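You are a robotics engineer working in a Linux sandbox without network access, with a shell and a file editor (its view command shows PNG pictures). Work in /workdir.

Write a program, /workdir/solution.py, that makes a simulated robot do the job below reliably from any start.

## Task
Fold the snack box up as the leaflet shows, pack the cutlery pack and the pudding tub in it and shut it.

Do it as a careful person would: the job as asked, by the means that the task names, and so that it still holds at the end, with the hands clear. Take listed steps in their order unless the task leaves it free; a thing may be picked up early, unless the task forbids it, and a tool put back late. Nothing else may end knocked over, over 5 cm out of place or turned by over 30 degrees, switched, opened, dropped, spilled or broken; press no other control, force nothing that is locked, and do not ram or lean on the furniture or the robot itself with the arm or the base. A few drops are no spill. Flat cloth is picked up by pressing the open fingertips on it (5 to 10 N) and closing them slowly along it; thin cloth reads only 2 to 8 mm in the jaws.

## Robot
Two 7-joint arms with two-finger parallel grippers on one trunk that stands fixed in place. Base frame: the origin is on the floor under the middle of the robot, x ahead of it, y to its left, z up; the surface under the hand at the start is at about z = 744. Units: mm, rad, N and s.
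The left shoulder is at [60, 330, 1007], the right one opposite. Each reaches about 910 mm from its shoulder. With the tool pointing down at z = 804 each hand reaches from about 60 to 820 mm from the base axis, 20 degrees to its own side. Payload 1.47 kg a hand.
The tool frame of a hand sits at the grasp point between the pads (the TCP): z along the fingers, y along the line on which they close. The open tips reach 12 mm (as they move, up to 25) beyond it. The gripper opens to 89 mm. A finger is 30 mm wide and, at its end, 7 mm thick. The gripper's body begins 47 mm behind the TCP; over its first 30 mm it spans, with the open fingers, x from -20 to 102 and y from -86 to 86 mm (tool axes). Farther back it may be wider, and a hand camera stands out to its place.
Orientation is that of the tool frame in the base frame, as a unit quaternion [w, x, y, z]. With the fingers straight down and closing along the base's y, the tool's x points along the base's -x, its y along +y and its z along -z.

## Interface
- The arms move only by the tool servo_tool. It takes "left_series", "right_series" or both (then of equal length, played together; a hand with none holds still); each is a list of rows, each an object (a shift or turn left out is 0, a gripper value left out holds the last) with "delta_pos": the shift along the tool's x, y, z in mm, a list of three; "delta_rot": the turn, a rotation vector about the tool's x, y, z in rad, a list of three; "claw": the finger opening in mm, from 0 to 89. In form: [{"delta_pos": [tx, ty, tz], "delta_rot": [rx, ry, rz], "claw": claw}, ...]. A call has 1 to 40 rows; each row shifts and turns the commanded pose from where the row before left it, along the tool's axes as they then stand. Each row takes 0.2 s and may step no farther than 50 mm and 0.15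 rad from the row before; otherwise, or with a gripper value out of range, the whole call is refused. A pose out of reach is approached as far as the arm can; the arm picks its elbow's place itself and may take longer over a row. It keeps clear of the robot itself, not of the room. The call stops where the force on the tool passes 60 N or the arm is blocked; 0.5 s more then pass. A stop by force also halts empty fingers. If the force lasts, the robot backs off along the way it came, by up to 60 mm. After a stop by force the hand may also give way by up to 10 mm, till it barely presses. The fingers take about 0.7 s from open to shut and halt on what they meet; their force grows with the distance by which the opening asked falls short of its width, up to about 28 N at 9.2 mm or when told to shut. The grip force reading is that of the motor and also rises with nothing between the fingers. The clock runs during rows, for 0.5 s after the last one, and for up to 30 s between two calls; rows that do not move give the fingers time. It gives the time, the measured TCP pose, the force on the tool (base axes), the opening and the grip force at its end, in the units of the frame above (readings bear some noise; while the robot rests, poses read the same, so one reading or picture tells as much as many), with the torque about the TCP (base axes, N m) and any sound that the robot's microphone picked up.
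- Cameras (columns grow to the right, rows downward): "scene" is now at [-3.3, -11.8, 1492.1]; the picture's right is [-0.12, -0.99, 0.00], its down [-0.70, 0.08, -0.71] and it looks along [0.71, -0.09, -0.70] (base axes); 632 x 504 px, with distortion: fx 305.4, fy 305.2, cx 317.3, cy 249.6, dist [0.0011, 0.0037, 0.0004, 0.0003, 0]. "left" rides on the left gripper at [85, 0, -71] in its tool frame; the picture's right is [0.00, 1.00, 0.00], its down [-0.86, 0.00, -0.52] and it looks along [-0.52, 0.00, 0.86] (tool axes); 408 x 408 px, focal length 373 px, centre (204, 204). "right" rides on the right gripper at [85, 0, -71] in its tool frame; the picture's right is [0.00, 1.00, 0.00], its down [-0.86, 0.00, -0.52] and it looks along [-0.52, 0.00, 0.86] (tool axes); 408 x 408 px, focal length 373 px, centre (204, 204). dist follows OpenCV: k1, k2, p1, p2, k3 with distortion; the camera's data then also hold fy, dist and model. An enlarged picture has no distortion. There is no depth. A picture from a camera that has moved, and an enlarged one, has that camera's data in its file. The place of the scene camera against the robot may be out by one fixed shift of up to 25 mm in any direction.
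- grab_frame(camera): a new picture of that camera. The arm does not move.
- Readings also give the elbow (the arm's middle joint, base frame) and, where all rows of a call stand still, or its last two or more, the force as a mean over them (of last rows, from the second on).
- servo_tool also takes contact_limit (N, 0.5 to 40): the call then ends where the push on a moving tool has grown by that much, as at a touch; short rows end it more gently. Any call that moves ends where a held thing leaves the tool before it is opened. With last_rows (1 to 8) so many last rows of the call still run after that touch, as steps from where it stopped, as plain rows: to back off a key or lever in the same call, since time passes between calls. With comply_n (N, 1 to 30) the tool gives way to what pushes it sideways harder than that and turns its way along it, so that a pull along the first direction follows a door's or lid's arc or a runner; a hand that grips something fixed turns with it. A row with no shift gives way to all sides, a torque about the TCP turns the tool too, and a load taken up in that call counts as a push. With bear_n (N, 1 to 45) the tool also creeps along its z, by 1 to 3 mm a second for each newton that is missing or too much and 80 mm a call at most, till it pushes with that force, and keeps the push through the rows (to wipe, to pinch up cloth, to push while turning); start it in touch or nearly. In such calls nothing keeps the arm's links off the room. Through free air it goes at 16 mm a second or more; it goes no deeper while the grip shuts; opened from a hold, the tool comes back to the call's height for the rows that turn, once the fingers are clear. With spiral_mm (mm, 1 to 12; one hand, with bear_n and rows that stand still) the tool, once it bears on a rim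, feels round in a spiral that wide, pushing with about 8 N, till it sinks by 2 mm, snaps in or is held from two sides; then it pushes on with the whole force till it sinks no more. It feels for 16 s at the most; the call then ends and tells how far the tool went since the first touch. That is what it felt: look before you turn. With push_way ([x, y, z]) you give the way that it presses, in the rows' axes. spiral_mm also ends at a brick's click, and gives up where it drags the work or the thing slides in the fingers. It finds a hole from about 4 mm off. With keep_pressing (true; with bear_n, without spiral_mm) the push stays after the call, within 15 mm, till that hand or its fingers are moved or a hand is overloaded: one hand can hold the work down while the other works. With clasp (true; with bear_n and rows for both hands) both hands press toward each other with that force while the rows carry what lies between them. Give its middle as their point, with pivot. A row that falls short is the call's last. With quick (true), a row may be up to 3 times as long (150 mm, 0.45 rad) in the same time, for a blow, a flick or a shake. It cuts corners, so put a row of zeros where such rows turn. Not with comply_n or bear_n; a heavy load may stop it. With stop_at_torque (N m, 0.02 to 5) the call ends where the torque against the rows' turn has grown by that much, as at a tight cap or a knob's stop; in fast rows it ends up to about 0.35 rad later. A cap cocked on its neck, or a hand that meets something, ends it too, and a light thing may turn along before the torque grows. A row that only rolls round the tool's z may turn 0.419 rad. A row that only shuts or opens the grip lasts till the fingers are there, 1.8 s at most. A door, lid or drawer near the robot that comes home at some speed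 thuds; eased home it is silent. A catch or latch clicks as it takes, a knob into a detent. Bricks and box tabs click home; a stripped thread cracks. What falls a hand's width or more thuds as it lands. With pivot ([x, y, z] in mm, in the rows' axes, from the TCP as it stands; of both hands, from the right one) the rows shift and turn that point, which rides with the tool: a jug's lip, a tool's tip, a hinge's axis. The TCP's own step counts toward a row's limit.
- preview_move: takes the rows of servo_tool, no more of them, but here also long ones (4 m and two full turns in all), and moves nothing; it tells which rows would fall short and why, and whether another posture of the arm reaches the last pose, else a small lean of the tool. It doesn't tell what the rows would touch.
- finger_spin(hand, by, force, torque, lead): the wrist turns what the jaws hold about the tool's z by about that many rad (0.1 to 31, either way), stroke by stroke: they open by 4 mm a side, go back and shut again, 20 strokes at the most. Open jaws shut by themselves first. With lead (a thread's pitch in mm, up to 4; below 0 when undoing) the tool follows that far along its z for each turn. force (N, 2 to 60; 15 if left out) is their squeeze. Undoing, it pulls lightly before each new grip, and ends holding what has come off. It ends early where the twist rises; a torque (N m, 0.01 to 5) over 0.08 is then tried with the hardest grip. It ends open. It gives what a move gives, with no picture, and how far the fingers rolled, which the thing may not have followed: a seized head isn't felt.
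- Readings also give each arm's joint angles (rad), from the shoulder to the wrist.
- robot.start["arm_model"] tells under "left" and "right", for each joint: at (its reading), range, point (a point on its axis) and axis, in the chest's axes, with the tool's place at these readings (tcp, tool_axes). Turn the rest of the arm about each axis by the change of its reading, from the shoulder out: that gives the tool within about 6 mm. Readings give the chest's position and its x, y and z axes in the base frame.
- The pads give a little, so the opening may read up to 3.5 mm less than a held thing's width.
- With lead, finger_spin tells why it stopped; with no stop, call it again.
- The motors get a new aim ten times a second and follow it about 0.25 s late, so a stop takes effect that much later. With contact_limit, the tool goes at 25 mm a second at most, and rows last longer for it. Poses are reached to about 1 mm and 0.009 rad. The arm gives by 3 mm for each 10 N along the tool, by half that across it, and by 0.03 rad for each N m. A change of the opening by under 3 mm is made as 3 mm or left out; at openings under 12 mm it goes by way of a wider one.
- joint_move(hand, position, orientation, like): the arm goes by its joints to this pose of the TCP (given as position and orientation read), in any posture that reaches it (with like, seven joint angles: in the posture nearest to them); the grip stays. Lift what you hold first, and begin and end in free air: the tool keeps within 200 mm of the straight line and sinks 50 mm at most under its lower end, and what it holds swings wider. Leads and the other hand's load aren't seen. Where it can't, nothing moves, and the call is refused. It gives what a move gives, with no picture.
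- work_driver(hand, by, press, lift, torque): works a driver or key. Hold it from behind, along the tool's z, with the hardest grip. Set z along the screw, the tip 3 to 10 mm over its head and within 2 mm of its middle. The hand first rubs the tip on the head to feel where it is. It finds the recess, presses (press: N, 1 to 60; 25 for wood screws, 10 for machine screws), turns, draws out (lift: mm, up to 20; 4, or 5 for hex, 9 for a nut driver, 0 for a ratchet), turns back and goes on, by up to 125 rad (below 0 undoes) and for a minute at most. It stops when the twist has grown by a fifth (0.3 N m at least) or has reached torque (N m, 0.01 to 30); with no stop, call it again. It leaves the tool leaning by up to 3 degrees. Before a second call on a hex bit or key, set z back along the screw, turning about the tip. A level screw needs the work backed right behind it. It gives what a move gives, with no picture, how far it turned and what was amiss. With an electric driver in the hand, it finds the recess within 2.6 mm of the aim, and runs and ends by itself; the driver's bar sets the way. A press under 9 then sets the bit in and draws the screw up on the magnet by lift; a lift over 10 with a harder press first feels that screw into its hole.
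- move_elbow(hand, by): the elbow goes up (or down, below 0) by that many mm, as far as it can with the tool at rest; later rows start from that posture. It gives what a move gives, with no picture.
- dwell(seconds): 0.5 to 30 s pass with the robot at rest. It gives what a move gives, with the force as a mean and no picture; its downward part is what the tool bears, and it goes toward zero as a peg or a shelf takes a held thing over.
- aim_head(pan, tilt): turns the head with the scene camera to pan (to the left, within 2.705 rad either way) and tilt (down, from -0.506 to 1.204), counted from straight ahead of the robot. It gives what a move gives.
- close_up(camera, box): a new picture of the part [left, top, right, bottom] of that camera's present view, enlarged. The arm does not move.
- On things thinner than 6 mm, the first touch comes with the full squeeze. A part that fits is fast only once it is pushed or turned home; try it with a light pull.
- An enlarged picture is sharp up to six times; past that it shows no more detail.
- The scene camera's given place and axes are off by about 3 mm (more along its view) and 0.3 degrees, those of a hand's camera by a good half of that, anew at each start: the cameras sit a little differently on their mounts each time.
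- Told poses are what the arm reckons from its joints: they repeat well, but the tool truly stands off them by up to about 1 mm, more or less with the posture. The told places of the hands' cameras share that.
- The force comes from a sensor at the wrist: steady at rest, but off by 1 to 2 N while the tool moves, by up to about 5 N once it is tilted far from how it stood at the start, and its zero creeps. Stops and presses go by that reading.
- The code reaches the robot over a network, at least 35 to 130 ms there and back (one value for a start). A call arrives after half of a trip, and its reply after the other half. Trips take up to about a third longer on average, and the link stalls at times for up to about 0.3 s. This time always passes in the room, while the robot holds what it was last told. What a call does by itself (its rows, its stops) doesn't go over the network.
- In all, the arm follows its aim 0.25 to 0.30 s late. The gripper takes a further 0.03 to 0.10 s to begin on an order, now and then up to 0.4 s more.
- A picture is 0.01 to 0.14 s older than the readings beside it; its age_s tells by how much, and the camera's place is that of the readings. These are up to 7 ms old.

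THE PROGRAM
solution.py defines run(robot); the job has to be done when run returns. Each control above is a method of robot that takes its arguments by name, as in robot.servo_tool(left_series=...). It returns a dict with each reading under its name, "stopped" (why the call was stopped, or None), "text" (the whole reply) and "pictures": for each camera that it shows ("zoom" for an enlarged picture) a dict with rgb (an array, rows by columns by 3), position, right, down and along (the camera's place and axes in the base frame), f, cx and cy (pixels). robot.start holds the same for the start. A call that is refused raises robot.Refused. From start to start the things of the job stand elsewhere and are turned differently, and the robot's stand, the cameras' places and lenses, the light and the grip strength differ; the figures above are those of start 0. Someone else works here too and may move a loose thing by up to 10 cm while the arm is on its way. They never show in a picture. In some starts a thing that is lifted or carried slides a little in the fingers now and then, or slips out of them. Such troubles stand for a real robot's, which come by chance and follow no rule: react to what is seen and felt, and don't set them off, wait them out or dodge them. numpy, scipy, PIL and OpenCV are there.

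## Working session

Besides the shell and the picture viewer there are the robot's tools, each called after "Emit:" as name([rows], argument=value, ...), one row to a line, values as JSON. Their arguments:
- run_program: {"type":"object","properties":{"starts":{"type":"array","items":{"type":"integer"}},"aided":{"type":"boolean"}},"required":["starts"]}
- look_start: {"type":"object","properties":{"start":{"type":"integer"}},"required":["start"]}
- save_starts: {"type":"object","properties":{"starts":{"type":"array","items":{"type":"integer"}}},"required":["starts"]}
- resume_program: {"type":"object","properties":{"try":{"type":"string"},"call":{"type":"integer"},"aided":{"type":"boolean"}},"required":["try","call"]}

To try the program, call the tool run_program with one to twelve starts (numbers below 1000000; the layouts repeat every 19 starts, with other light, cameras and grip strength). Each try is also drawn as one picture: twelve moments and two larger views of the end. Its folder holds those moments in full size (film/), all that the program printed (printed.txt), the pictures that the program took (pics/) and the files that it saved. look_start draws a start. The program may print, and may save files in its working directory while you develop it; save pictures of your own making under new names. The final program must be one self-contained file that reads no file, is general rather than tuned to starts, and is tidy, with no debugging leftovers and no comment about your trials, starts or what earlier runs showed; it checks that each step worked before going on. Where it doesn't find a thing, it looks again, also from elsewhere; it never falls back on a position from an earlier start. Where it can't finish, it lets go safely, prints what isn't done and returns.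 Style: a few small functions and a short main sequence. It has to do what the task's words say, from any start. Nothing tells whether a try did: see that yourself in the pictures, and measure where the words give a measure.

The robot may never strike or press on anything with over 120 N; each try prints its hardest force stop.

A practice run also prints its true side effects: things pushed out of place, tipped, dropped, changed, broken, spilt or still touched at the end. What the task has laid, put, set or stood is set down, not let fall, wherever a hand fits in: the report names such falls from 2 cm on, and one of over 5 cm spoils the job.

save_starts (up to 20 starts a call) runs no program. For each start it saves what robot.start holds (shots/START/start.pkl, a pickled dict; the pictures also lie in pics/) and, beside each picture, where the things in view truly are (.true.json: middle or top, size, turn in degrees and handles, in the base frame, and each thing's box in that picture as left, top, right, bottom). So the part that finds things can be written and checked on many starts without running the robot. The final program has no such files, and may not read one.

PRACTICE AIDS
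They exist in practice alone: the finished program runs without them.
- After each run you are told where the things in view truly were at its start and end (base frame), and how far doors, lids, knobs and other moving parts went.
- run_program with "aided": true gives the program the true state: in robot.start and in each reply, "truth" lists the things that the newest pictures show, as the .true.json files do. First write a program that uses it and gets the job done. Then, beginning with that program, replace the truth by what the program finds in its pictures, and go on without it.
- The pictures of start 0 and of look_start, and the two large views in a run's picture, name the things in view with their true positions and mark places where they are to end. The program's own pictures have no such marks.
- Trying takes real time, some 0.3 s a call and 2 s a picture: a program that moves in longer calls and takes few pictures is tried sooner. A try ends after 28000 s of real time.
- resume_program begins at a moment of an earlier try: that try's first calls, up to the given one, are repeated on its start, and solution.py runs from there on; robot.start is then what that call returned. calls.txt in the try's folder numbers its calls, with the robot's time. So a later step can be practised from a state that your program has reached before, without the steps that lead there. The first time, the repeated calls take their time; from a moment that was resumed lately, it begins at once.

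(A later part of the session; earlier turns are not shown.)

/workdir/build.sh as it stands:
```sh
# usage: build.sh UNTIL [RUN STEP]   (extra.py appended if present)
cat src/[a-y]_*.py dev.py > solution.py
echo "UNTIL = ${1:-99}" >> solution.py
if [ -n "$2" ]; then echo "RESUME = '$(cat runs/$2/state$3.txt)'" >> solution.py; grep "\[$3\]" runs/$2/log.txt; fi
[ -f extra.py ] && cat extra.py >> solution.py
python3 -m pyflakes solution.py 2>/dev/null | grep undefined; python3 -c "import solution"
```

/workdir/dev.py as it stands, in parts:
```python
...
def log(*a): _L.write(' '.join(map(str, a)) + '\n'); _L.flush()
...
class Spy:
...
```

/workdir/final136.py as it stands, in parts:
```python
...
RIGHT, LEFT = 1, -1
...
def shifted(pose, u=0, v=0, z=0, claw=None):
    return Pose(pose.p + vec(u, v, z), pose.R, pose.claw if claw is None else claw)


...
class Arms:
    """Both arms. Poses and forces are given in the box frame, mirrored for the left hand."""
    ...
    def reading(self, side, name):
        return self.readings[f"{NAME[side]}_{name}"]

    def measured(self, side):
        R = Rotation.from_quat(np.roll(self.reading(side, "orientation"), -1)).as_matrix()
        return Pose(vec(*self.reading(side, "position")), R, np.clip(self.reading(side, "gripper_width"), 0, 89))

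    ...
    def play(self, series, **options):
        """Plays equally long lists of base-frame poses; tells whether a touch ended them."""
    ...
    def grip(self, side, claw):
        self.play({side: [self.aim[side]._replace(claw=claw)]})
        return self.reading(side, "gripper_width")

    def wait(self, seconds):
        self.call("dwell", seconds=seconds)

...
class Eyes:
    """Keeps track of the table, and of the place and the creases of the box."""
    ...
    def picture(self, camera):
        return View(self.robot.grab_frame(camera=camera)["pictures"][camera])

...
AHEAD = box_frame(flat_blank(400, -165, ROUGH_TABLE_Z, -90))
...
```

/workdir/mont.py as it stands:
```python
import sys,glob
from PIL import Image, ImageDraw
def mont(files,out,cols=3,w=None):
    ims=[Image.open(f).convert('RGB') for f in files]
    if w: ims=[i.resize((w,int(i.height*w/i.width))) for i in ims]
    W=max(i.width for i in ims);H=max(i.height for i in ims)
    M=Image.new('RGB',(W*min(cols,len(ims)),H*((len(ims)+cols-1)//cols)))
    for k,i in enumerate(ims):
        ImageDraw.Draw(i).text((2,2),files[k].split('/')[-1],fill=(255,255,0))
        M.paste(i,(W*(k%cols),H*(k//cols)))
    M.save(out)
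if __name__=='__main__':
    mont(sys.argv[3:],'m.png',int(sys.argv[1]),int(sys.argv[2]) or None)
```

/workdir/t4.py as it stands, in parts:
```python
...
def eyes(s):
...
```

Emit:
run_program(starts=[212,218,52,96,98,109,42], aided=true)

```text
start 212: the program ran to its end; ended at 514 s after 401 calls; force stops 0; side effects: none; picture: runs/141_start212/film.png
truly, at the start (base frame, mm): snack box middle [547.0, -224.0, 734.0], turned -104.0 degrees; cutlery pack middle [583.0, 107.0, 750.0], turned -34.0 degrees; snack box inside top [551.0, -225.0, 735.0], turned -104.0 degrees; pudding tub middle [720.0, 110.0, 759.0], turned -122.0 degrees; snack box right front ear middle [432.0, -324.0, 734.0], turned to -0.0 degrees (shut 90.0, open 0.0); snack box right outer wall middle [516.0, -352.0, 734.0], turned to -0.0 degrees (shut 90.0, open 0.0); snack box right wall top middle [508.0, -385.0, 734.0], turned to -0.0 degrees (shut 90.0, open 0.0); snack box front wall middle [461.0, -203.0, 734.0], turned to 0.0 degrees (shut 90.0, open 0.0); snack box right inner wall middle [500.0, -416.0, 734.0], turned to 0.0 degrees (shut 90.0, open 0.0); white kitchen board middle [634.0, 123.0, 737.0], turned -122.0 degrees; snack box left front ear middle [492.0, -82.0, 734.0], turned to -0.0 degrees (shut 90.0, open 0.0); snack box left inner wall middle [595.0, -32.0, 734.0], turned to 0.0 degrees (shut 90.0, open 0.0); snack box left wall top middle [587.0, -64.0, 734.0], turned to 0.0 degrees (shut 90.0, open 0.0); snack box right back ear middle [603.0, -366.0, 734.0], turned to 0.0 degrees (shut 90.0, open 0.0); snack box left outer wall middle [579.0, -96.0, 734.0], turned to -0.0 degrees (shut 90.0, open 0.0); snack box back wall middle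 [634.0, -245.0, 734.0], turned to -0.0 degrees (shut 90.0, open 0.0)
truly, at the end (base frame, mm): snack box middle [548.0, -223.0, 735.0], turned -104.0 degrees; cutlery pack middle [582.0, 105.0, 750.0], turned -34.0 degrees; snack box inside top [552.0, -224.0, 736.0], turned -104.0 degrees; pudding tub middle [727.0, 99.0, 759.0], turned -121.0 degrees; white kitchen board middle [634.0, 123.0, 737.0], turned -122.0 degrees; snack box left inner wall middle [596.0, -31.0, 735.0], turned to -0.0 degrees (shut 90.0, open 0.0); snack box left wall top middle [588.0, -63.0, 735.0], turned to -0.0 degrees (shut 90.0, open 0.0); snack box left back ear middle [663.0, -123.0, 735.0], turned to 0.0 degrees (shut 90.0, open 0.0); snack box left outer wall middle [580.0, -95.0, 735.0], turned to 0.0 degrees (shut 90.0, open 0.0); snack box left lid wing middle [750.0, -154.0, 735.0], turned to 0.0 degrees (shut 90.0, open 0.0); snack box left front ear middle [493.0, -81.0, 735.0], turned to 0.0 degrees (shut 90.0, open 0.0); snack box back wall middle [635.0, -245.0, 735.0], turned to -0.0 degrees (shut 90.0, open 0.0); snack box lid middle [721.0, -266.0, 735.0], turned to 0.0 degrees (shut 90.0, open 0.0); snack box tuck flap middle [804.0, -286.0, 734.0], turned to 0.0 degrees (shut 90.0, open 0.0); snack box front wall middle [462.0, -202.0, 735.0], turned to 0.0 degrees (shut 90.0, open 0.0); snack box right inner wall middle [501.0, -416.0, 735.0], turned to -0.0 degrees (shut 90.0, open 0.0)
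truly, parts that move: snack box right front ear turns from 90 (shut) to 0 (open) degrees: -0 at the start, -0 to -0 on the way, 0 at the end; snack box right outer wall turns from 90 (shut) to 0 (open) degrees: -0 at the start, -0 to -0 on the way, 0 at the end; snack box right wall top turns from 90 (shut) to 0 (open) degrees: -0 at the start, -0 to -0 on the way, -0 at the end; snack box front wall turns from 90 (shut) to 0 (open) degrees: 0 at the start, 0 to 0 on the way, 0 at the end; snack box right inner wall turns from 90 (shut) to 0 (open) degrees: 0 at the start, 0 to 0 on the way, -0 at the end; snack box left front ear turns from 90 (shut) to 0 (open) degrees: -0 at the start, -0 to -0 on the way, 0 at the end; snack box left inner wall turns from 90 (shut) to 0 (open) degrees: 0 at the start, 0 to 0 on the way, -0 at the end; snack box left wall top turns from 90 (shut) to 0 (open) degrees: 0 at the start, 0 to 0 on the way, -0 at the end

start 218: the program ran to its end; ended at 957 s after 813 calls; force stops 0; side effects: none; picture: runs/141_start218/film.png
truly, at the start (base frame, mm): snack box middle [439.0, -170.0, 742.0], turned -31.0 degrees; cutlery pack middle [537.0, 278.0, 758.0], turned 154.0 degrees; snack box inside top [441.0, -166.0, 743.0], turned -31.0 degrees; pudding tub middle [401.0, 256.0, 767.0], turned 66.0 degrees; snack box right inner wall middle [609.0, -271.0, 742.0], turned to 0.0 degrees (shut 90.0, open 0.0); snack box right wall top middle [581.0, -254.0, 742.0], turned to -0.0 degrees (shut 90.0, open 0.0); snack box right outer wall middle [553.0, -237.0, 742.0], turned to -0.0 degrees (shut 90.0, open 0.0); snack box right front ear middle [501.0, -309.0, 742.0], turned to -0.0 degrees (shut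 90.0, open 0.0); snack box right back ear middle [591.0, -158.0, 742.0], turned to 0.0 degrees (shut 90.0, open 0.0); snack box front wall middle [393.0, -247.0, 742.0], turned to 0.0 degrees (shut 90.0, open 0.0); white kitchen board middle [489.0, 255.0, 745.0], turned 66.0 degrees; snack box back wall middle [485.0, -93.0, 742.0], turned to -0.0 degrees (shut 90.0, open 0.0); snack box right lid wing middle [630.0, -75.0, 742.0], turned to 0.0 degrees (shut 90.0, open 0.0); snack box left lid wing middle [431.0, 44.0, 742.0], turned to 0.0 degrees (shut 90.0, open 0.0); snack box tuck flap middle [574.0, 56.0, 742.0], turned to -0.0 degrees (shut 90.0, open 0.0); snack box lid middle [530.0, -17.0, 742.0], turned to 0.0 degrees (shut 90.0, open 0.0)
truly, at the end (base frame, mm): snack box middle [439.0, -170.0, 742.0], turned -31.0 degrees; cutlery pack middle [538.0, 279.0, 758.0], turned 154.0 degrees; snack box inside top [441.0, -166.0, 743.0], turned -31.0 degrees; pudding tub middle [405.0, 253.0, 775.0], turned 111.0 degrees; white kitchen board middle [488.0, 255.0, 745.0], turned 66.0 degrees; snack box left lid wing middle [431.0, 44.0, 742.0], turned to 0.0 degrees (shut 90.0, open 0.0); snack box tuck flap middle [574.0, 56.0, 742.0], turned to 0.0 degrees (shut 90.0, open 0.0); snack box left back ear middle [377.0, -31.0, 742.0], turned to 0.0 degrees (shut 90.0, open 0.0); snack box lid middle [530.0, -17.0, 742.0], turned to 0.0 degrees (shut 90.0, open 0.0); snack box front wall middle [394.0, -246.0, 742.0], turned to 0.0 degrees (shut 90.0, open 0.0); snack box right front ear middle [501.0, -309.0, 742.0], turned to 0.0 degrees (shut 90.0, open 0.0); snack box left inner wall middle [269.0, -69.0, 742.0], turned to -0.0 degrees (shut 90.0, open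 0.0); snack box back wall middle [485.0, -93.0, 742.0], turned to -0.0 degrees (shut 90.0, open 0.0); snack box left wall top middle [297.0, -85.0, 742.0], turned to -0.0 degrees (shut 90.0, open 0.0); snack box left outer wall middle [326.0, -102.0, 742.0], turned to 0.0 degrees (shut 90.0, open 0.0); snack box right outer wall middle [553.0, -237.0, 742.0], turned to 0.0 degrees (shut 90.0, open 0.0)
truly, parts that move: snack box right inner wall turns from 90 (shut) to 0 (open) degrees: 0 at the start, 0 to 0 on the way, -0 at the end; snack box right wall top turns from 90 (shut) to 0 (open) degrees: -0 at the start, -0 to -0 on the way, -0 at the end; snack box right outer wall turns from 90 (shut) to 0 (open) degrees: -0 at the start, -0 to -0 on the way, 0 at the end; snack box right front ear turns from 90 (shut) to 0 (open) degrees: -0 at the start, -0 to -0 on the way, 0 at the end; snack box right back ear turns from 90 (shut) to 0 (open) degrees: 0 at the start, 0 to 0 on the way, 0 at the end; snack box front wall turns from 90 (shut) to 0 (open) degrees: 0 at the start, 0 to 0 on the way, 0 at the end; snack box back wall turns from 90 (shut) to 0 (open) degrees: -0 at the start, -0 to -0 on the way, -0 at the end; snack box right lid wing turns from 90 (shut) to 0 (open) degrees: 0 at the start, 0 to 0 on the way, 0 at the end

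start 52: the program ran to its end; ended at 396 s after 310 calls; force stops 0; side effects: none; picture: runs/141_start52/film.png
truly, at the start (base frame, mm): snack box middle [593.0, -206.0, 749.0], turned -66.0 degrees; cutlery pack middle [722.0, 286.0, 764.0], turned 115.0 degrees; snack box inside top [597.0, -204.0, 750.0], turned -66.0 degrees; pudding tub middle [603.0, 354.0, 774.0], turned 27.0 degrees; snack box left front ear middle [462.0, -128.0, 749.0], turned to -0.0 degrees (shut 90.0, open 0.0); snack box front wall middle [511.0, -242.0, 749.0], turned to 0.0 degrees (shut 90.0, open 0.0); snack box left outer wall middle [539.0, -85.0, 749.0], turned to -0.0 degrees (shut 90.0, open 0.0); snack box left wall top middle [525.0, -55.0, 749.0], turned to 0.0 degrees (shut 90.0, open 0.0); snack box left inner wall middle [512.0, -25.0, 749.0], turned to 0.0 degrees (shut 90.0, open 0.0); snack box left back ear middle [622.0, -56.0, 749.0], turned to 0.0 degrees (shut 90.0, open 0.0); snack box right front ear middle [564.0, -355.0, 749.0], turned to -0.0 degrees (shut 90.0, open 0.0); snack box back wall middle [675.0, -169.0, 749.0], turned to -0.0 degrees (shut 90.0, open 0.0); white kitchen board middle [671.0, 299.0, 752.0], turned 27.0 degrees; snack box right outer wall middle [647.0, -326.0, 749.0], turned to -0.0 degrees (shut 90.0, open 0.0); snack box right wall top middle [661.0, -356.0, 749.0], turned to -0.0 degrees (shut 90.0, open 0.0); snack box left lid wing middle [709.0, -26.0, 749.0], turned to 0.0 degrees (shut 90.0, open 0.0)
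truly, at the end (base frame, mm): snack box middle [594.0, -205.0, 749.0], turned -66.0 degrees; cutlery pack middle [722.0, 287.0, 764.0], turned 115.0 degrees; snack box inside top [597.0, -204.0, 750.0], turned -66.0 degrees; pudding tub middle [603.0, 348.0, 774.0], turned 27.0 degrees; white kitchen board middle [671.0, 299.0, 752.0], turned 27.0 degrees; snack box right front ear middle [564.0, -355.0, 749.0], turned to 0.0 degrees (shut 90.0, open 0.0); snack box front wall middle [512.0, -242.0, 749.0], turned to 0.0 degrees (shut 90.0, open 0.0); snack box right outer wall middle [648.0, -326.0, 749.0], turned to -0.0 degrees (shut 90.0, open 0.0); snack box right wall top middle [661.0, -356.0, 749.0], turned to -0.0 degrees (shut 90.0, open 0.0); snack box right inner wall middle [675.0, -386.0, 749.0], turned to -0.0 degrees (shut 90.0, open 0.0); snack box left inner wall middle [513.0, -24.0, 749.0], turned to -0.0 degrees (shut 90.0, open 0.0); snack box left lid wing middle [710.0, -26.0, 749.0], turned to 0.0 degrees (shut 90.0, open 0.0); snack box right back ear middle [725.0, -283.0, 749.0], turned to 0.0 degrees (shut 90.0, open 0.0); snack box left back ear middle [623.0, -56.0, 749.0], turned to 0.0 degrees (shut 90.0, open 0.0); snack box left wall top middle [526.0, -54.0, 749.0], turned to -0.0 degrees (shut 90.0, open 0.0); snack box left front ear middle [463.0, -128.0, 749.0], turned to 0.0 degrees (shut 90.0, open 0.0)
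truly, parts that move: snack box left front ear turns from 90 (shut) to 0 (open) degrees: -0 at the start, -0 to -0 on the way, 0 at the end; snack box front wall turns from 90 (shut) to 0 (open) degrees: 0 at the start, 0 to 0 on the way, 0 at the end; snack box left outer wall turns from 90 (shut) to 0 (open) degrees: -0 at the start, -0 to -0 on the way, 0 at the end; snack box left wall top turns from 90 (shut) to 0 (open) degrees: 0 at the start, 0 to 0 on the way, -0 at the end; snack box left inner wall turns from 90 (shut) to 0 (open) degrees: 0 at the start, 0 to 0 on the way, -0 at the end; snack box left back ear turns from 90 (shut) to 0 (open) degrees: 0 at the start, 0 to 0 on the way, 0 at the end; snack box right front ear turns from 90 (shut) to 0 (open) degrees: -0 at the start, -0 to -0 on the way, 0 at the end; snack box back wall turns from 90 (shut) to 0 (open) degrees: -0 at the start, -0 to -0 on the way, -0 at the end

start 96: the program ran to its end; ended at 495 s after 405 calls; force stops 0; side effects: none; picture: runs/141_start96/film.png
truly, at the start (base frame, mm): snack box middle [440.0, -171.0, 742.0], turned -68.0 degrees; cutlery pack middle [669.0, 250.0, 757.0], turned -121.0 degrees; snack box inside top [443.0, -169.0, 743.0], turned -68.0 degrees; pudding tub middle [679.0, 113.0, 767.0], turned 151.0 degrees; snack box front wall middle [357.0, -204.0, 742.0], turned to 0.0 degrees (shut 90.0, open 0.0); snack box right front ear middle [404.0, -319.0, 742.0], turned to -0.0 degrees (shut 90.0, open 0.0); snack box right outer wall middle [488.0, -294.0, 742.0], turned to -0.0 degrees (shut 90.0, open 0.0); snack box back wall middle [523.0, -138.0, 742.0], turned to -0.0 degrees (shut 90.0, open 0.0); snack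 box right wall top middle [501.0, -324.0, 742.0], turned to -0.0 degrees (shut 90.0, open 0.0); snack box left front ear middle [312.0, -88.0, 742.0], turned to -0.0 degrees (shut 90.0, open 0.0); snack box right back ear middle [567.0, -254.0, 742.0], turned to 0.0 degrees (shut 90.0, open 0.0); snack box left outer wall middle [391.0, -48.0, 742.0], turned to -0.0 degrees (shut 90.0, open 0.0); snack box right inner wall middle [513.0, -355.0, 742.0], turned to 0.0 degrees (shut 90.0, open 0.0); snack box left wall top middle [379.0, -17.0, 742.0], turned to -0.0 degrees (shut 90.0, open 0.0); snack box left back ear middle [475.0, -23.0, 742.0], turned to 0.0 degrees (shut 90.0, open 0.0); snack box lid middle [605.0, -105.0, 742.0], turned to -0.0 degrees (shut 90.0, open 0.0)
truly, at the end (base frame, mm): snack box middle [440.0, -171.0, 742.0], turned -68.0 degrees; cutlery pack middle [668.0, 252.0, 757.0], turned -121.0 degrees; snack box inside top [444.0, -169.0, 743.0], turned -68.0 degrees; pudding tub middle [679.0, 110.0, 767.0], turned 149.0 degrees; white kitchen board middle [687.0, 200.0, 745.0], turned 151.0 degrees; snack box left lid wing middle [564.0, 3.0, 742.0], turned to 0.0 degrees (shut 90.0, open 0.0); snack box tuck flap middle [684.0, -74.0, 742.0], turned to 0.0 degrees (shut 90.0, open 0.0); snack box lid middle [605.0, -105.0, 742.0], turned to 0.0 degrees (shut 90.0, open 0.0); snack box left back ear middle [476.0, -23.0, 742.0], turned to 0.0 degrees (shut 90.0, open 0.0); snack box back wall middle [523.0, -138.0, 742.0], turned to -0.0 degrees (shut 90.0, open 0.0); snack box left wall top middle [379.0, -17.0, 742.0], turned to -0.0 degrees (shut 90.0, open 0.0); snack box left inner wall middle [367.0, 13.0, 742.0], turned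 to -0.0 degrees (shut 90.0, open 0.0); snack box right lid wing middle [649.0, -212.0, 742.0], turned to 0.0 degrees (shut 90.0, open 0.0); snack box left outer wall middle [391.0, -48.0, 742.0], turned to 0.0 degrees (shut 90.0, open 0.0); snack box right back ear middle [567.0, -254.0, 742.0], turned to 0.0 degrees (shut 90.0, open 0.0); snack box right front ear middle [404.0, -319.0, 742.0], turned to 0.0 degrees (shut 90.0, open 0.0)
truly, parts that move: snack box front wall turns from 90 (shut) to 0 (open) degrees: 0 at the start, 0 to 0 on the way, 0 at the end; snack box right front ear turns from 90 (shut) to 0 (open) degrees: -0 at the start, -0 to -0 on the way, 0 at the end; snack box right outer wall turns from 90 (shut) to 0 (open) degrees: -0 at the start, -0 to -0 on the way, 0 at the end; snack box back wall turns from 90 (shut) to 0 (open) degrees: -0 at the start, -0 to -0 on the way, -0 at the end; snack box right wall top turns from 90 (shut) to 0 (open) degrees: -0 at the start, -0 to -0 on the way, -0 at the end; snack box left front ear turns from 90 (shut) to 0 (open) degrees: -0 at the start, -0 to -0 on the way, 0 at the end; snack box right back ear turns from 90 (shut) to 0 (open) degrees: 0 at the start, 0 to 0 on the way, 0 at the end; snack box left outer wall turns from 90 (shut) to 0 (open) degrees: -0 at the start, -0 to -0 on the way, 0 at the end

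start 98: the program ran to its end; ended at 479 s after 385 calls; force stops 0; side effects: none; picture: runs/141_start98/film.png
truly, at the start (base frame, mm): snack box middle [547.0, -224.0, 734.0], turned -104.0 degrees; cutlery pack middle [583.0, 107.0, 750.0], turned -34.0 degrees; snack box inside top [551.0, -225.0, 735.0], turned -104.0 degrees; pudding tub middle [720.0, 110.0, 759.0], turned -122.0 degrees; snack box right outer wall middle [516.0, -352.0, 734.0], turned to -0.0 degrees (shut 90.0, open 0.0); snack box front wall middle [461.0, -203.0, 734.0], turned to 0.0 degrees (shut 90.0, open 0.0); snack box back wall middle [634.0, -245.0, 734.0], turned to -0.0 degrees (shut 90.0, open 0.0); snack box right front ear middle [432.0, -324.0, 734.0], turned to -0.0 degrees (shut 90.0, open 0.0); snack box right wall top middle [508.0, -385.0, 734.0], turned to -0.0 degrees (shut 90.0, open 0.0); snack box right back ear middle [603.0, -366.0, 734.0], turned to 0.0 degrees (shut 90.0, open 0.0); snack box right inner wall middle [500.0, -416.0, 734.0], turned to 0.0 degrees (shut 90.0, open 0.0); snack box left outer wall middle [579.0, -96.0, 734.0], turned to -0.0 degrees (shut 90.0, open 0.0); snack box left front ear middle [492.0, -82.0, 734.0], turned to -0.0 degrees (shut 90.0, open 0.0); snack box lid middle [720.0, -267.0, 734.0], turned to 0.0 degrees (shut 90.0, open 0.0); snack box left back ear middle [662.0, -124.0, 734.0], turned to 0.0 degrees (shut 90.0, open 0.0); snack box right lid wing middle [694.0, -379.0, 734.0], turned to 0.0 degrees (shut 90.0, open 0.0)
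truly, at the end (base frame, mm): snack box middle [548.0, -225.0, 735.0], turned -104.0 degrees; cutlery pack middle [584.0, 107.0, 750.0], turned -34.0 degrees; snack box inside top [552.0, -226.0, 736.0], turned -104.0 degrees; pudding tub middle [719.0, 109.0, 759.0], turned -120.0 degrees; white kitchen board middle [634.0, 123.0, 737.0], turned -122.0 degrees; snack box left inner wall middle [596.0, -32.0, 735.0], turned to -0.0 degrees (shut 90.0, open 0.0); snack box left wall top middle [588.0, -64.0, 735.0], turned to -0.0 degrees (shut 90.0, open 0.0); snack box left back ear middle [664.0, -125.0, 735.0], turned to 0.0 degrees (shut 90.0, open 0.0); snack box left outer wall middle [580.0, -96.0, 735.0], turned to 0.0 degrees (shut 90.0, open 0.0); snack box left lid wing middle [750.0, -155.0, 735.0], turned to 0.0 degrees (shut 90.0, open 0.0); snack box left front ear middle [493.0, -83.0, 735.0], turned to 0.0 degrees (shut 90.0, open 0.0); snack box back wall middle [635.0, -246.0, 735.0], turned to -0.0 degrees (shut 90.0, open 0.0); snack box lid middle [721.0, -267.0, 734.0], turned to 0.0 degrees (shut 90.0, open 0.0); snack box front wall middle [462.0, -203.0, 735.0], turned to 0.0 degrees (shut 90.0, open 0.0); snack box tuck flap middle [804.0, -288.0, 734.0], turned to -0.0 degrees (shut 90.0, open 0.0); snack box right inner wall middle [501.0, -417.0, 735.0], turned to -0.0 degrees (shut 90.0, open 0.0)
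truly, parts that move: snack box right outer wall turns from 90 (shut) to 0 (open) degrees: -0 at the start, -0 to -0 on the way, 0 at the end; snack box front wall turns from 90 (shut) to 0 (open) degrees: 0 at the start, 0 to 0 on the way, 0 at the end; snack box back wall turns from 90 (shut) to 0 (open) degrees: -0 at the start, -0 to -0 on the way, -0 at the end; snack box right front ear turns from 90 (shut) to 0 (open) degrees: -0 at the start, -0 to -0 on the way, 0 at the end; snack box right wall top turns from 90 (shut) to 0 (open) degrees: -0 at the start, -0 to -0 on the way, -0 at the end; snack box right back ear turns from 90 (shut) to 0 (open) degrees: 0 at the start, 0 to 0 on the way, 0 at the end; snack box right inner wall turns from 90 (shut) to 0 (open) degrees: 0 at the start, 0 to 0 on the way, -0 at the end; snack box left outer wall turns from 90 (shut) to 0 (open) degrees: -0 at the start, -0 to -0 on the way, 0 at the end

start 109: the program ran to its end; ended at 397 s after 330 calls; force stops 0; side effects: none; picture: runs/141_start109/film.png
truly, at the start (base frame, mm): snack box middle [593.0, -206.0, 749.0], turned -66.0 degrees; cutlery pack middle [722.0, 286.0, 764.0], turned 115.0 degrees; snack box inside top [597.0, -204.0, 750.0], turned -66.0 degrees; pudding tub middle [603.0, 354.0, 774.0], turned 27.0 degrees; snack box left front ear middle [462.0, -128.0, 749.0], turned to -0.0 degrees (shut 90.0, open 0.0); snack box front wall middle [511.0, -242.0, 749.0], turned to 0.0 degrees (shut 90.0, open 0.0); snack box left outer wall middle [539.0, -85.0, 749.0], turned to -0.0 degrees (shut 90.0, open 0.0); snack box left wall top middle [525.0, -55.0, 749.0], turned to 0.0 degrees (shut 90.0, open 0.0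); snack box left inner wall middle [512.0, -25.0, 749.0], turned to 0.0 degrees (shut 90.0, open 0.0); snack box right front ear middle [564.0, -355.0, 749.0], turned to -0.0 degrees (shut 90.0, open 0.0); snack box right outer wall middle [647.0, -326.0, 749.0], turned to -0.0 degrees (shut 90.0, open 0.0); snack box left back ear middle [622.0, -56.0, 749.0], turned to 0.0 degrees (shut 90.0, open 0.0); snack box back wall middle [675.0, -169.0, 749.0], turned to -0.0 degrees (shut 90.0, open 0.0); white kitchen board middle [671.0, 299.0, 752.0], turned 27.0 degrees; snack box right wall top middle [661.0, -356.0, 749.0], turned to -0.0 degrees (shut 90.0, open 0.0); snack box right inner wall middle [674.0, -386.0, 749.0], turned to 0.0 degrees (shut 90.0, open 0.0)
truly, at the end (base frame, mm): snack box middle [594.0, -205.0, 749.0], turned -66.0 degrees; cutlery pack middle [721.0, 286.0, 764.0], turned 114.0 degrees; snack box inside top [597.0, -203.0, 750.0], turned -66.0 degrees; pudding tub middle [606.0, 345.0, 774.0], turned 27.0 degrees; white kitchen board middle [671.0, 299.0, 752.0], turned 27.0 degrees; snack box right front ear middle [564.0, -355.0, 749.0], turned to 0.0 degrees (shut 90.0, open 0.0); snack box front wall middle [512.0, -242.0, 749.0], turned to 0.0 degrees (shut 90.0, open 0.0); snack box right outer wall middle [648.0, -325.0, 749.0], turned to 0.0 degrees (shut 90.0, open 0.0); snack box right wall top middle [661.0, -356.0, 749.0], turned to -0.0 degrees (shut 90.0, open 0.0); snack box right inner wall middle [675.0, -386.0, 749.0], turned to -0.0 degrees (shut 90.0, open 0.0); snack box left inner wall middle [513.0, -24.0, 749.0], turned to -0.0 degrees (shut 90.0, open 0.0); snack box left lid wing middle [710.0, -26.0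, 749.0], turned to 0.0 degrees (shut 90.0, open 0.0); snack box right back ear middle [725.0, -283.0, 749.0], turned to 0.0 degrees (shut 90.0, open 0.0); snack box left back ear middle [623.0, -56.0, 749.0], turned to 0.0 degrees (shut 90.0, open 0.0); snack box left wall top middle [526.0, -54.0, 749.0], turned to -0.0 degrees (shut 90.0, open 0.0); snack box left front ear middle [463.0, -128.0, 749.0], turned to 0.0 degrees (shut 90.0, open 0.0)
truly, parts that move: snack box left front ear turns from 90 (shut) to 0 (open) degrees: -0 at the start, -0 to -0 on the way, 0 at the end; snack box front wall turns from 90 (shut) to 0 (open) degrees: 0 at the start, 0 to 0 on the way, 0 at the end; snack box left outer wall turns from 90 (shut) to 0 (open) degrees: -0 at the start, -0 to -0 on the way, 0 at the end; snack box left wall top turns from 90 (shut) to 0 (open) degrees: 0 at the start, 0 to 0 on the way, -0 at the end; snack box left inner wall turns from 90 (shut) to 0 (open) degrees: 0 at the start, 0 to 0 on the way, -0 at the end; snack box right front ear turns from 90 (shut) to 0 (open) degrees: -0 at the start, -0 to -0 on the way, 0 at the end; snack box right outer wall turns from 90 (shut) to 0 (open) degrees: -0 at the start, -0 to -0 on the way, 0 at the end; snack box left back ear turns from 90 (shut) to 0 (open) degrees: 0 at the start, 0 to 0 on the way, 0 at the end

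start 42: the program ran to its end; ended at 470 s after 381 calls; force stops 0; side effects: none; picture: runs/141_start42/film.png
truly, at the start (base frame, mm): snack box middle [521.0, -176.0, 735.0], turned -95.0 degrees; cutlery pack middle [557.0, 112.0, 750.0], turned -25.0 degrees; snack box inside top [525.0, -177.0, 736.0], turned -95.0 degrees; pudding tub middle [692.0, 136.0, 760.0], turned -113.0 degrees; snack box right wall top middle [505.0, -341.0, 735.0], turned to 0.0 degrees (shut 90.0, open 0.0); snack box right outer wall middle [508.0, -308.0, 735.0], turned to -0.0 degrees (shut 90.0, open 0.0); snack box right inner wall middle [502.0, -373.0, 735.0], turned to 0.0 degrees (shut 90.0, open 0.0); snack box right back ear middle [596.0, -308.0, 735.0], turned to 0.0 degrees (shut 90.0, open 0.0); snack box right front ear middle [421.0, -292.0, 735.0], turned to -0.0 degrees (shut 90.0, open 0.0); white kitchen board middle [605.0, 135.0, 738.0], turned -113.0 degrees; snack box left inner wall middle [539.0, 21.0, 735.0], turned to 0.0 degrees (shut 90.0, open 0.0); snack box right lid wing middle [688.0, -309.0, 735.0], turned to 0.0 degrees (shut 90.0, open 0.0); snack box back wall middle [610.0, -185.0, 735.0], turned to -0.0 degrees (shut 90.0, open 0.0); snack box left wall top middle [536.0, -12.0, 735.0], turned to 0.0 degrees (shut 90.0, open 0.0); snack box left front ear middle [445.0, -44.0, 735.0], turned to -0.0 degrees (shut 90.0, open 0.0); snack box front wall middle [432.0, -168.0, 735.0], turned to 0.0 degrees (shut 90.0, open 0.0)
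truly, at the end (base frame, mm): snack box middle [521.0, -176.0, 735.0], turned -95.0 degrees; cutlery pack middle [557.0, 114.0, 750.0], turned -25.0 degrees; snack box inside top [525.0, -176.0, 736.0], turned -95.0 degrees; pudding tub middle [687.0, 135.0, 760.0], turned -119.0 degrees; white kitchen board middle [605.0, 135.0, 738.0], turned -113.0 degrees; snack box left inner wall middle [540.0, 22.0, 735.0], turned to -0.0 degrees (shut 90.0, open 0.0); snack box left back ear middle [621.0, -60.0, 735.0], turned to 0.0 degrees (shut 90.0, open 0.0); snack box left wall top middle [537.0, -11.0, 735.0], turned to -0.0 degrees (shut 90.0, open 0.0); snack box left lid wing middle [711.0, -77.0, 735.0], turned to 0.0 degrees (shut 90.0, open 0.0); snack box left outer wall middle [534.0, -44.0, 735.0], turned to 0.0 degrees (shut 90.0, open 0.0); snack box left front ear middle [446.0, -43.0, 735.0], turned to 0.0 degrees (shut 90.0, open 0.0); snack box back wall middle [610.0, -184.0, 735.0], turned to -0.0 degrees (shut 90.0, open 0.0); snack box lid middle [698.0, -192.0, 735.0], turned to 0.0 degrees (shut 90.0, open 0.0); snack box tuck flap middle [783.0, -201.0, 735.0], turned to -0.0 degrees (shut 90.0, open 0.0); snack box front wall middle [432.0, -167.0, 735.0], turned to 0.0 degrees (shut 90.0, open 0.0)
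truly, parts that move: snack box right wall top turns from 90 (shut) to 0 (open) degrees: 0 at the start, 0 to 0 on the way, -0 at the end; snack box right outer wall turns from 90 (shut) to 0 (open) degrees: -0 at the start, -0 to -0 on the way, 0 at the end; snack box right inner wall turns from 90 (shut) to 0 (open) degrees: 0 at the start, 0 to 0 on the way, -0 at the end; snack box right back ear turns from 90 (shut) to 0 (open) degrees: 0 at the start, 0 to 0 on the way, 0 at the end; snack box right front ear turns from 90 (shut) to 0 (open) degrees: -0 at the start, -0 to -0 on the way, 0 at the end; snack box left inner wall turns from 90 (shut) to 0 (open) degrees: 0 at the start, 0 to 0 on the way, -0 at the end; snack box right lid wing turns from 90 (shut) to 0 (open) degrees: 0 at the start, 0 to 0 on the way, 0 at the end; snack box back wall turns from 90 (shut) to 0 (open) degrees: -0 at the start, -0 to -0 on the way, -0 at the end
```

```bash
cd /workdir && for d in runs/141_*; do echo "== $d"; grep -v '^#\|box \|bias\|END' $d/log.txt | cut -c1-230 | head -12; done
```

```text
== runs/141_start109
R  |31.6>31.9 1,1,4,0,1,8 f0.6 u45 |31.4>31.5 1,2,0,0,1,16 f1.4 u45
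R  |55.2>55.2 3,4,0,0,7 f0.9 u45 |55.2>55.2 0,1,0,4,12 f1.1 u45 |54.8>55.2 0,1,1,7,5,14 f1.1 u46 |55.0>55.2 0,1,0,3,3,11 f1.3 u46
== runs/141_start212
R  |31.4>31.7 1,1,0,1,5,18 f1.7 u45 |31.8>32.0 0,1,1,5,1,14 f1.2 u45
R  |53.8>54.1 1,0,8,5,4,11 f0.8 u45 |54.4>54.8 1,1,1,0,6,7 f0.0 u0 |54.0>54.5 0,1,0,1,2,6 f0.6 u28 |53.4>53.5 1,4,4,3,2,11 f0.6 u41
== runs/141_start218
R  |31.4>32.0 1,1,4,3,0,11 f1.0 u46 |31.4>32.0 1,0,7,0,1,9 f0.9 u45
R  NONE |49.2>48.8 1,1,1,0,1,0 f0.1 u8 NONE |49.2>49.2 1,1,1,0,1,1 f0.1 u0 NONE |49.2>49.2 0,1,0,1,1,0 f0.1 u0 NONE |49.2>49.2 1,0,0,1,1,1 f0.1 u0
== runs/141_start42
R  |31.8>31.5 1,1,0,0,1,11 f1.2 u45 |31.4>31.5 1,1,1,4,0,12 f1.6 u45
R  |54.8>54.8 1,0,0,5,1,7 f0.0 u0 |54.2>54.0 1,0,1,1,1,9 f0.7 u34 |54.0>54.0 0,1,0,3,1,10 f0.6 u41 |53.6>54.0 0,3,1,6,3,12 f0.9 u45
== runs/141_start52
R  |31.8>31.9 1,0,1,1,1,11 f1.0 u45 |31.8>31.9 1,0,1,1,1,9 f0.8 u46
R  |55.0>55.2 1,6,1,3,1,8 f0.6 u45 |55.0>54.9 1,1,1,4,6,9 f0.9 u45 |55.4>55.5 4,0,5,6 f0.2 u37 |55.2>55.2 4,1,1,5,5 f0.3 u45
== runs/141_start96
R  |31.4>31.9 0,2,1,1,2,18 f1.7 u46 |31.4>31.9 0,0,6,1,1,16 f1.5 u46
R  |54.0>54.0 0,0,4,3,2,10 f0.5 u45 |53.8>53.5 0,0,1,5,5,11 f0.9 u45 |54.0>54.0 1,2,4,3,0,6 f0.5 u45 |54.0>54.0 1,6,3,1,0,9 f0.6 u44
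== runs/141_start98
R  |31.6>32.0 0,0,5,0,0,14 f1.4 u46 |31.4>31.6 1,1,1,6,1,19 f1.7 u45
R  |54.2>54.2 0,2,3,1,4,13 f1.0 u45 |54.2>54.2 0,1,0,1,3,11 f0.9 u45 |54.0>54.2 0,0,2,0,6,7 f0.5 u38 |54.2>53.8 0,0,5,2,1,9 f0.8 u46
```

```bash
cd /workdir && ls runs/141_start218/pics | tail -24 | grep -v json | tr '\n' ' '; python3 mont.py 4 400 $(ls runs/141_start218/pics/*left.png | tail -9 | head -4); grep -n 'tub\|heard\|stop#' runs/137_start218/log.txt | tail -8 | cut -c1-150; ls runs/137_start218/pics/*left.png | tail -8
```

```text
218_zoom.png 219_zoom.png 222_zoom.png 226_zoom.png 386_left.png 391_left.png 547_left.png 552_left.png 707_left.png 711_left.png 865_left.png 869_left.png runs/137_start218/pics/000_left.png
runs/137_start218/pics/354_left.png
runs/137_start218/pics/436_left.png
runs/137_start218/pics/547_left.png
runs/137_start218/pics/620_left.png
runs/137_start218/pics/694_left.png
runs/137_start218/pics/770_left.pnggrep: runs/137_start218/log.txt: No such file or directory
```

View /workdir/m.png

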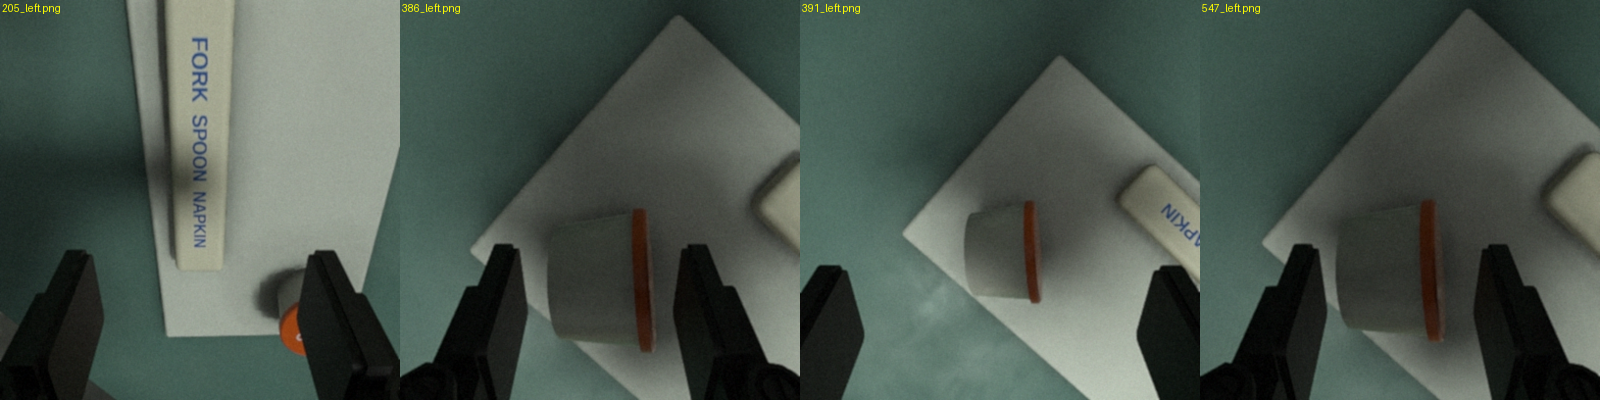

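```bash
cd /workdir && ls runs/141_start218/film; sed -n 186,222p runs/141_start218/calls.txt | tr '\n' ';'; python3 mont.py 4 400 runs/141_start218/pics/21[89]_zoom.png runs/141_start218/pics/222_zoom.png runs/141_start218/pics/226_zoom.png
```

```text
00_0s.png
01_23s.png
02_74s.png
03_109s.png
04_154s.png
05_239s.png
06_330s.png
07_506s.png
08_592s.png
09_692s.png
10_851s.png
11_957s.png
186 219.2 s close_up;187 219.3 s close_up;188 219.4 s close_up;189 219.5 s close_up;190 219.6 s close_up;191 219.8 s close_up;192 221.6 s joint_move;193 223.8 s joint_move;194 223.9 s close_up;195 226.1 s servo_tool;196 227.2 s joint_move;197 227.3 s close_up;198 232.5 s servo_tool;199 234.3 s servo_tool;200 235.5 s servo_tool;201 236.6 s servo_tool;202 237.6 s servo_tool;203 238.6 s dwell;204 239.7 s dwell;205 240.8 s dwell;206 242.6 s servo_tool;207 243.6 s dwell;208 244.7 s dwell;209 245.8 s dwell;210 247.6 s servo_tool;211 248.7 s dwell;212 249.7 s dwell;213 250.8 s dwell;214 252.0 s servo_tool;215 253.1 s dwell;216 254.2 s dwell;217 255.3 s dwell;218 256.5 s servo_tool;219 257.6 s dwell;220 258.7 s dwell;221 259.8 s dwell;222 261.3 s servo_tool;
```

View /workdir/m.png

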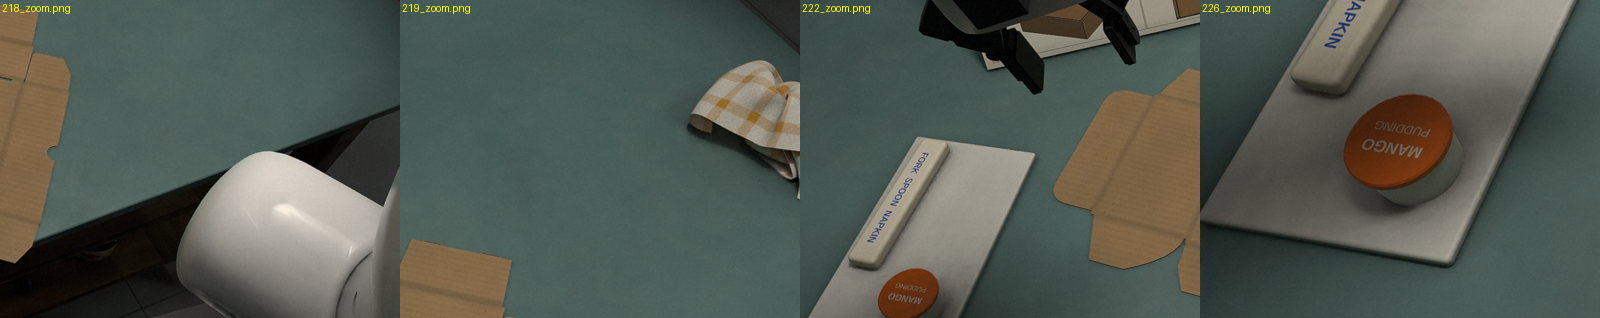

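```bash
cd /workdir && python3 mont.py 2 700 runs/141_start218/film/05* runs/141_start218/film/06*; sed -n 223,330p runs/141_start218/calls.txt | grep servo | awk '{printf "%s ",$1":"$2}'
```

```text
226:266.0 230:270.8 234:275.3 238:279.7 242:284.5 246:288.8 250:293.3 254:298.1 258:303.1 262:307.9 266:312.6 270:317.4 274:321.6 278:326.4 282:330.7 286:335.2 290:339.7 294:344.1 298:348.9 302:353.7 306:358.2 310:362.7 314:367.5 318:372.0 322:376.9 326:381.4 330:385.9 
```

View /workdir/m.png

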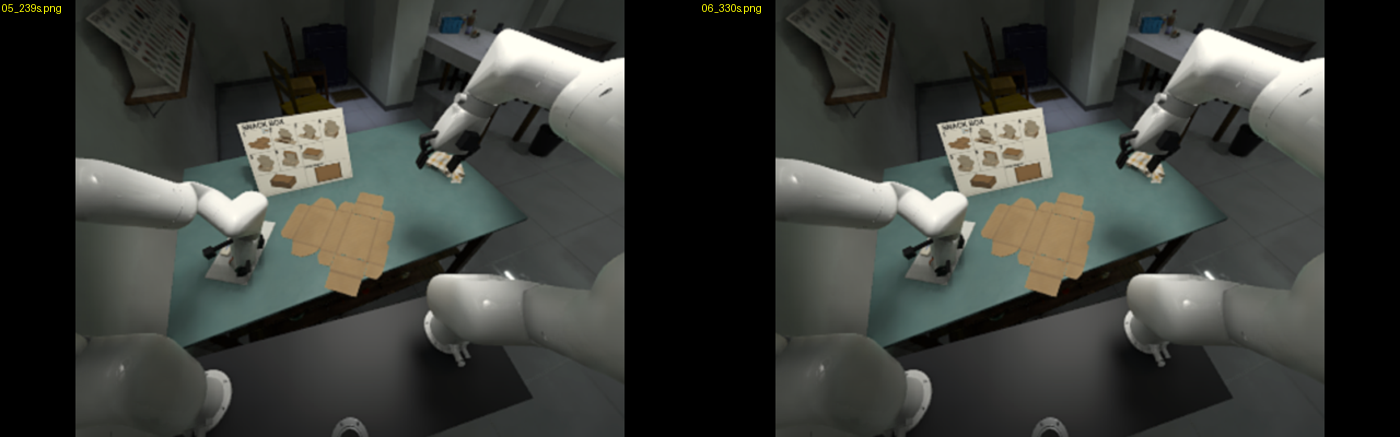

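```bash
cd /workdir && cp extra.py extra141.py && cat > extra.py <<'E'
def run(robot):
    global CUR
    spy=Spy(robot); arms=Arms(spy,AHEAD); eyes=Eyes(spy,arms); CUR=arms,eyes; side=LEFT
    def see(tag):
        eyes.picture('left'); T=spy.T.get('pudding tub'); p=arms.measured(side)
        log('R',tag,round(float(p.claw),1),arms.reading(side,'grasp_force'),arms.reading(side,'wrist_force'),T and (np.round((T['centre']-p.p)@p.R,1),T['tilt']))
    see('down')
    for c in (70,64): arms.grip(side,c); see(c)
    for c in np.arange(56,54,-.2):
        arms.play({side: [shifted(arms.aim[side], claw=o) for o in (c + 4, c)]}); see('%.1f'%c)
E
sh build.sh
```

```text
(no output)
```

Emit:
resume_program(try="141_start218", call=199, aided=true)

```text
start 218: the program ran to its end; ended at 252 s after 25 calls; force stops 0; side effects: none; picture: runs/142_start218/film.png
truly, at the start (base frame, mm): snack box middle [439.0, -170.0, 742.0], turned -31.0 degrees; cutlery pack middle [537.0, 278.0, 758.0], turned 154.0 degrees; snack box inside top [441.0, -166.0, 743.0], turned -31.0 degrees; pudding tub middle [401.0, 256.0, 767.0], turned 66.0 degrees; snack box right inner wall middle [609.0, -271.0, 742.0], turned to 0.0 degrees (shut 90.0, open 0.0); snack box right wall top middle [581.0, -254.0, 742.0], turned to -0.0 degrees (shut 90.0, open 0.0); snack box right outer wall middle [553.0, -237.0, 742.0], turned to -0.0 degrees (shut 90.0, open 0.0); snack box right front ear middle [501.0, -309.0, 742.0], turned to -0.0 degrees (shut 90.0, open 0.0); snack box right back ear middle [591.0, -158.0, 742.0], turned to 0.0 degrees (shut 90.0, open 0.0); snack box front wall middle [393.0, -247.0, 742.0], turned to 0.0 degrees (shut 90.0, open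 0.0); white kitchen board middle [489.0, 255.0, 745.0], turned 66.0 degrees; snack box back wall middle [485.0, -93.0, 742.0], turned to -0.0 degrees (shut 90.0, open 0.0); snack box right lid wing middle [630.0, -75.0, 742.0], turned to 0.0 degrees (shut 90.0, open 0.0); snack box left lid wing middle [431.0, 44.0, 742.0], turned to 0.0 degrees (shut 90.0, open 0.0); snack box tuck flap middle [574.0, 56.0, 742.0], turned to -0.0 degrees (shut 90.0, open 0.0); snack box lid middle [530.0, -17.0, 742.0], turned to 0.0 degrees (shut 90.0, open 0.0)
truly, at the end (base frame, mm): snack box middle [439.0, -170.0, 742.0], turned -31.0 degrees; cutlery pack middle [538.0, 279.0, 758.0], turned 154.0 degrees; snack box inside top [441.0, -166.0, 743.0], turned -31.0 degrees; pudding tub middle [407.0, 254.0, 775.0], turned 112.0 degrees; white kitchen board middle [488.0, 255.0, 745.0], turned 66.0 degrees; snack box left lid wing middle [431.0, 44.0, 742.0], turned to 0.0 degrees (shut 90.0, open 0.0); snack box tuck flap middle [574.0, 56.0, 742.0], turned to 0.0 degrees (shut 90.0, open 0.0); snack box left back ear middle [377.0, -31.0, 742.0], turned to 0.0 degrees (shut 90.0, open 0.0); snack box lid middle [530.0, -17.0, 742.0], turned to 0.0 degrees (shut 90.0, open 0.0); snack box left inner wall middle [269.0, -69.0, 742.0], turned to -0.0 degrees (shut 90.0, open 0.0); snack box left wall top middle [297.0, -85.0, 742.0], turned to -0.0 degrees (shut 90.0, open 0.0); snack box back wall middle [485.0, -93.0, 742.0], turned to -0.0 degrees (shut 90.0, open 0.0); snack box front wall middle [394.0, -246.0, 742.0], turned to 0.0 degrees (shut 90.0, open 0.0); snack box left outer wall middle [326.0, -102.0, 742.0], turned to 0.0 degrees (shut 90.0, open 0.0); snack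 box right front ear middle [501.0, -309.0, 742.0], turned to 0.0 degrees (shut 90.0, open 0.0); snack box right lid wing middle [630.0, -75.0, 742.0], turned to 0.0 degrees (shut 90.0, open 0.0)
truly, parts that move: snack box right inner wall turns from 90 (shut) to 0 (open) degrees: 0 at the start, 0 to 0 on the way, -0 at the end; snack box right wall top turns from 90 (shut) to 0 (open) degrees: -0 at the start, -0 to -0 on the way, -0 at the end; snack box right outer wall turns from 90 (shut) to 0 (open) degrees: -0 at the start, -0 to -0 on the way, 0 at the end; snack box right front ear turns from 90 (shut) to 0 (open) degrees: -0 at the start, -0 to -0 on the way, 0 at the end; snack box right back ear turns from 90 (shut) to 0 (open) degrees: 0 at the start, 0 to 0 on the way, 0 at the end; snack box front wall turns from 90 (shut) to 0 (open) degrees: 0 at the start, 0 to 0 on the way, 0 at the end; snack box back wall turns from 90 (shut) to 0 (open) degrees: -0 at the start, -0 to -0 on the way, -0 at the end; snack box right lid wing turns from 90 (shut) to 0 (open) degrees: 0 at the start, 0 to 0 on the way, 0 at the end
```

```bash
cd /workdir && d=$(ls -d runs/142_*); cat $d/log.txt; python3 mont.py 5 320 $(ls $d/pics/*left.png | tail -13 | head -5)
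```

```text
R down 85.5 0.2 [0.0, 0.1, 0.4] (array([-0.6,  7.8,  5.3]), 82)
R 70 69.5 0.1 [0.0, 0.0, 0.6] (array([-0.8,  7.7,  5.4]), 82)
R 64 63.5 0.0 [0.0, 0.2, 0.4] (array([-0.8,  7.7,  5.4]), 82)
R 56.0 55.5 0.0 [0.0, 0.0, 0.3] (array([-0.3,  5.8,  5.7]), 82)
R 55.8 56.0 0.0 [-0.2, 0.0, 0.4] (array([-0.3,  5.8,  5.7]), 82)
R 55.6 56.0 0.0 [-0.1, 0.0, 0.4] (array([-0.3,  5.8,  5.7]), 82)
R 55.4 55.2 0.0 [0.0, 0.0, 0.6] (array([-0.3,  5.8,  5.7]), 82)
R 55.2 55.2 0.0 [0.0, 0.1, 0.4] (array([-0.3,  5.8,  5.7]), 82)
R 55.0 55.2 0.1 [0.1, 0.0, 0.7] (array([-0.3,  5.8,  5.7]), 82)
R 54.8 55.2 0.1 [0.3, 0.0, 0.7] (array([-0.3,  5.8,  5.7]), 82)
R 54.6 54.8 0.0 [0.0, 0.0, 0.5] (array([-0.3,  5.8,  5.7]), 82)
R 54.4 54.5 0.0 [0.1, -0.1, 0.4] (array([-0. ,  4.9,  5.9]), 82)
R 54.2 54.0 0.0 [0.1, -0.1, 0.6] (array([-0. ,  4.9,  5.9]), 82)
```

View /workdir/m.png

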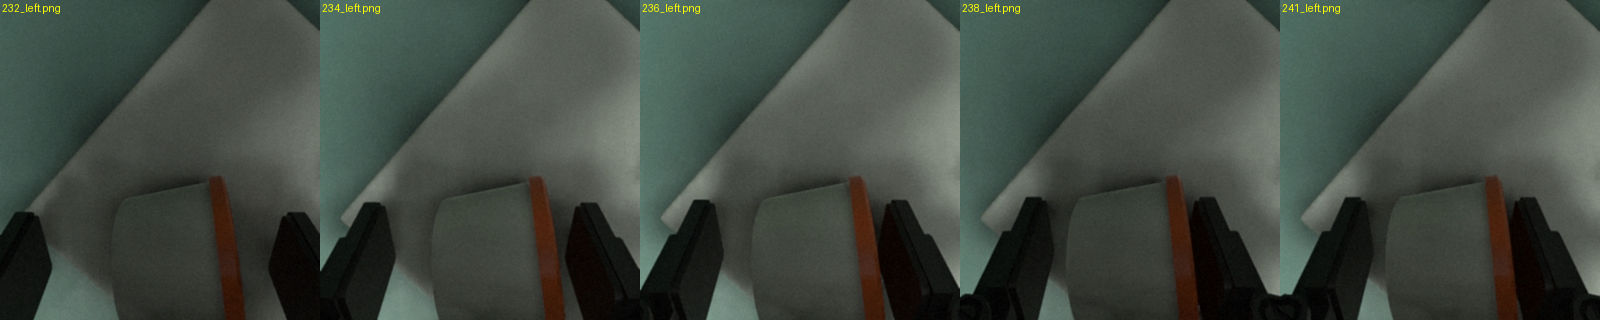

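```bash
cd /workdir && cat > extra.py <<'E'
def run(robot):
    global CUR
    spy=Spy(robot); arms=Arms(spy,AHEAD); eyes=Eyes(spy,arms); CUR=arms,eyes; side=LEFT
    eyes.picture('left'); T=spy.T.get('pudding tub'); p=arms.measured(side)
    log('R',p.p,np.round(p.R,2),arms.reading(side,'joint angles'),arms.reading(side,'wrist_force'),T and (T['centre'],np.round((T['centre']-p.p)@p.R,1),T['tilt']), robot.start['text'][:300])
    arms.wait(1); log(arms.measured(side).p)
E
sh build.sh
```

```text
(no output)
```

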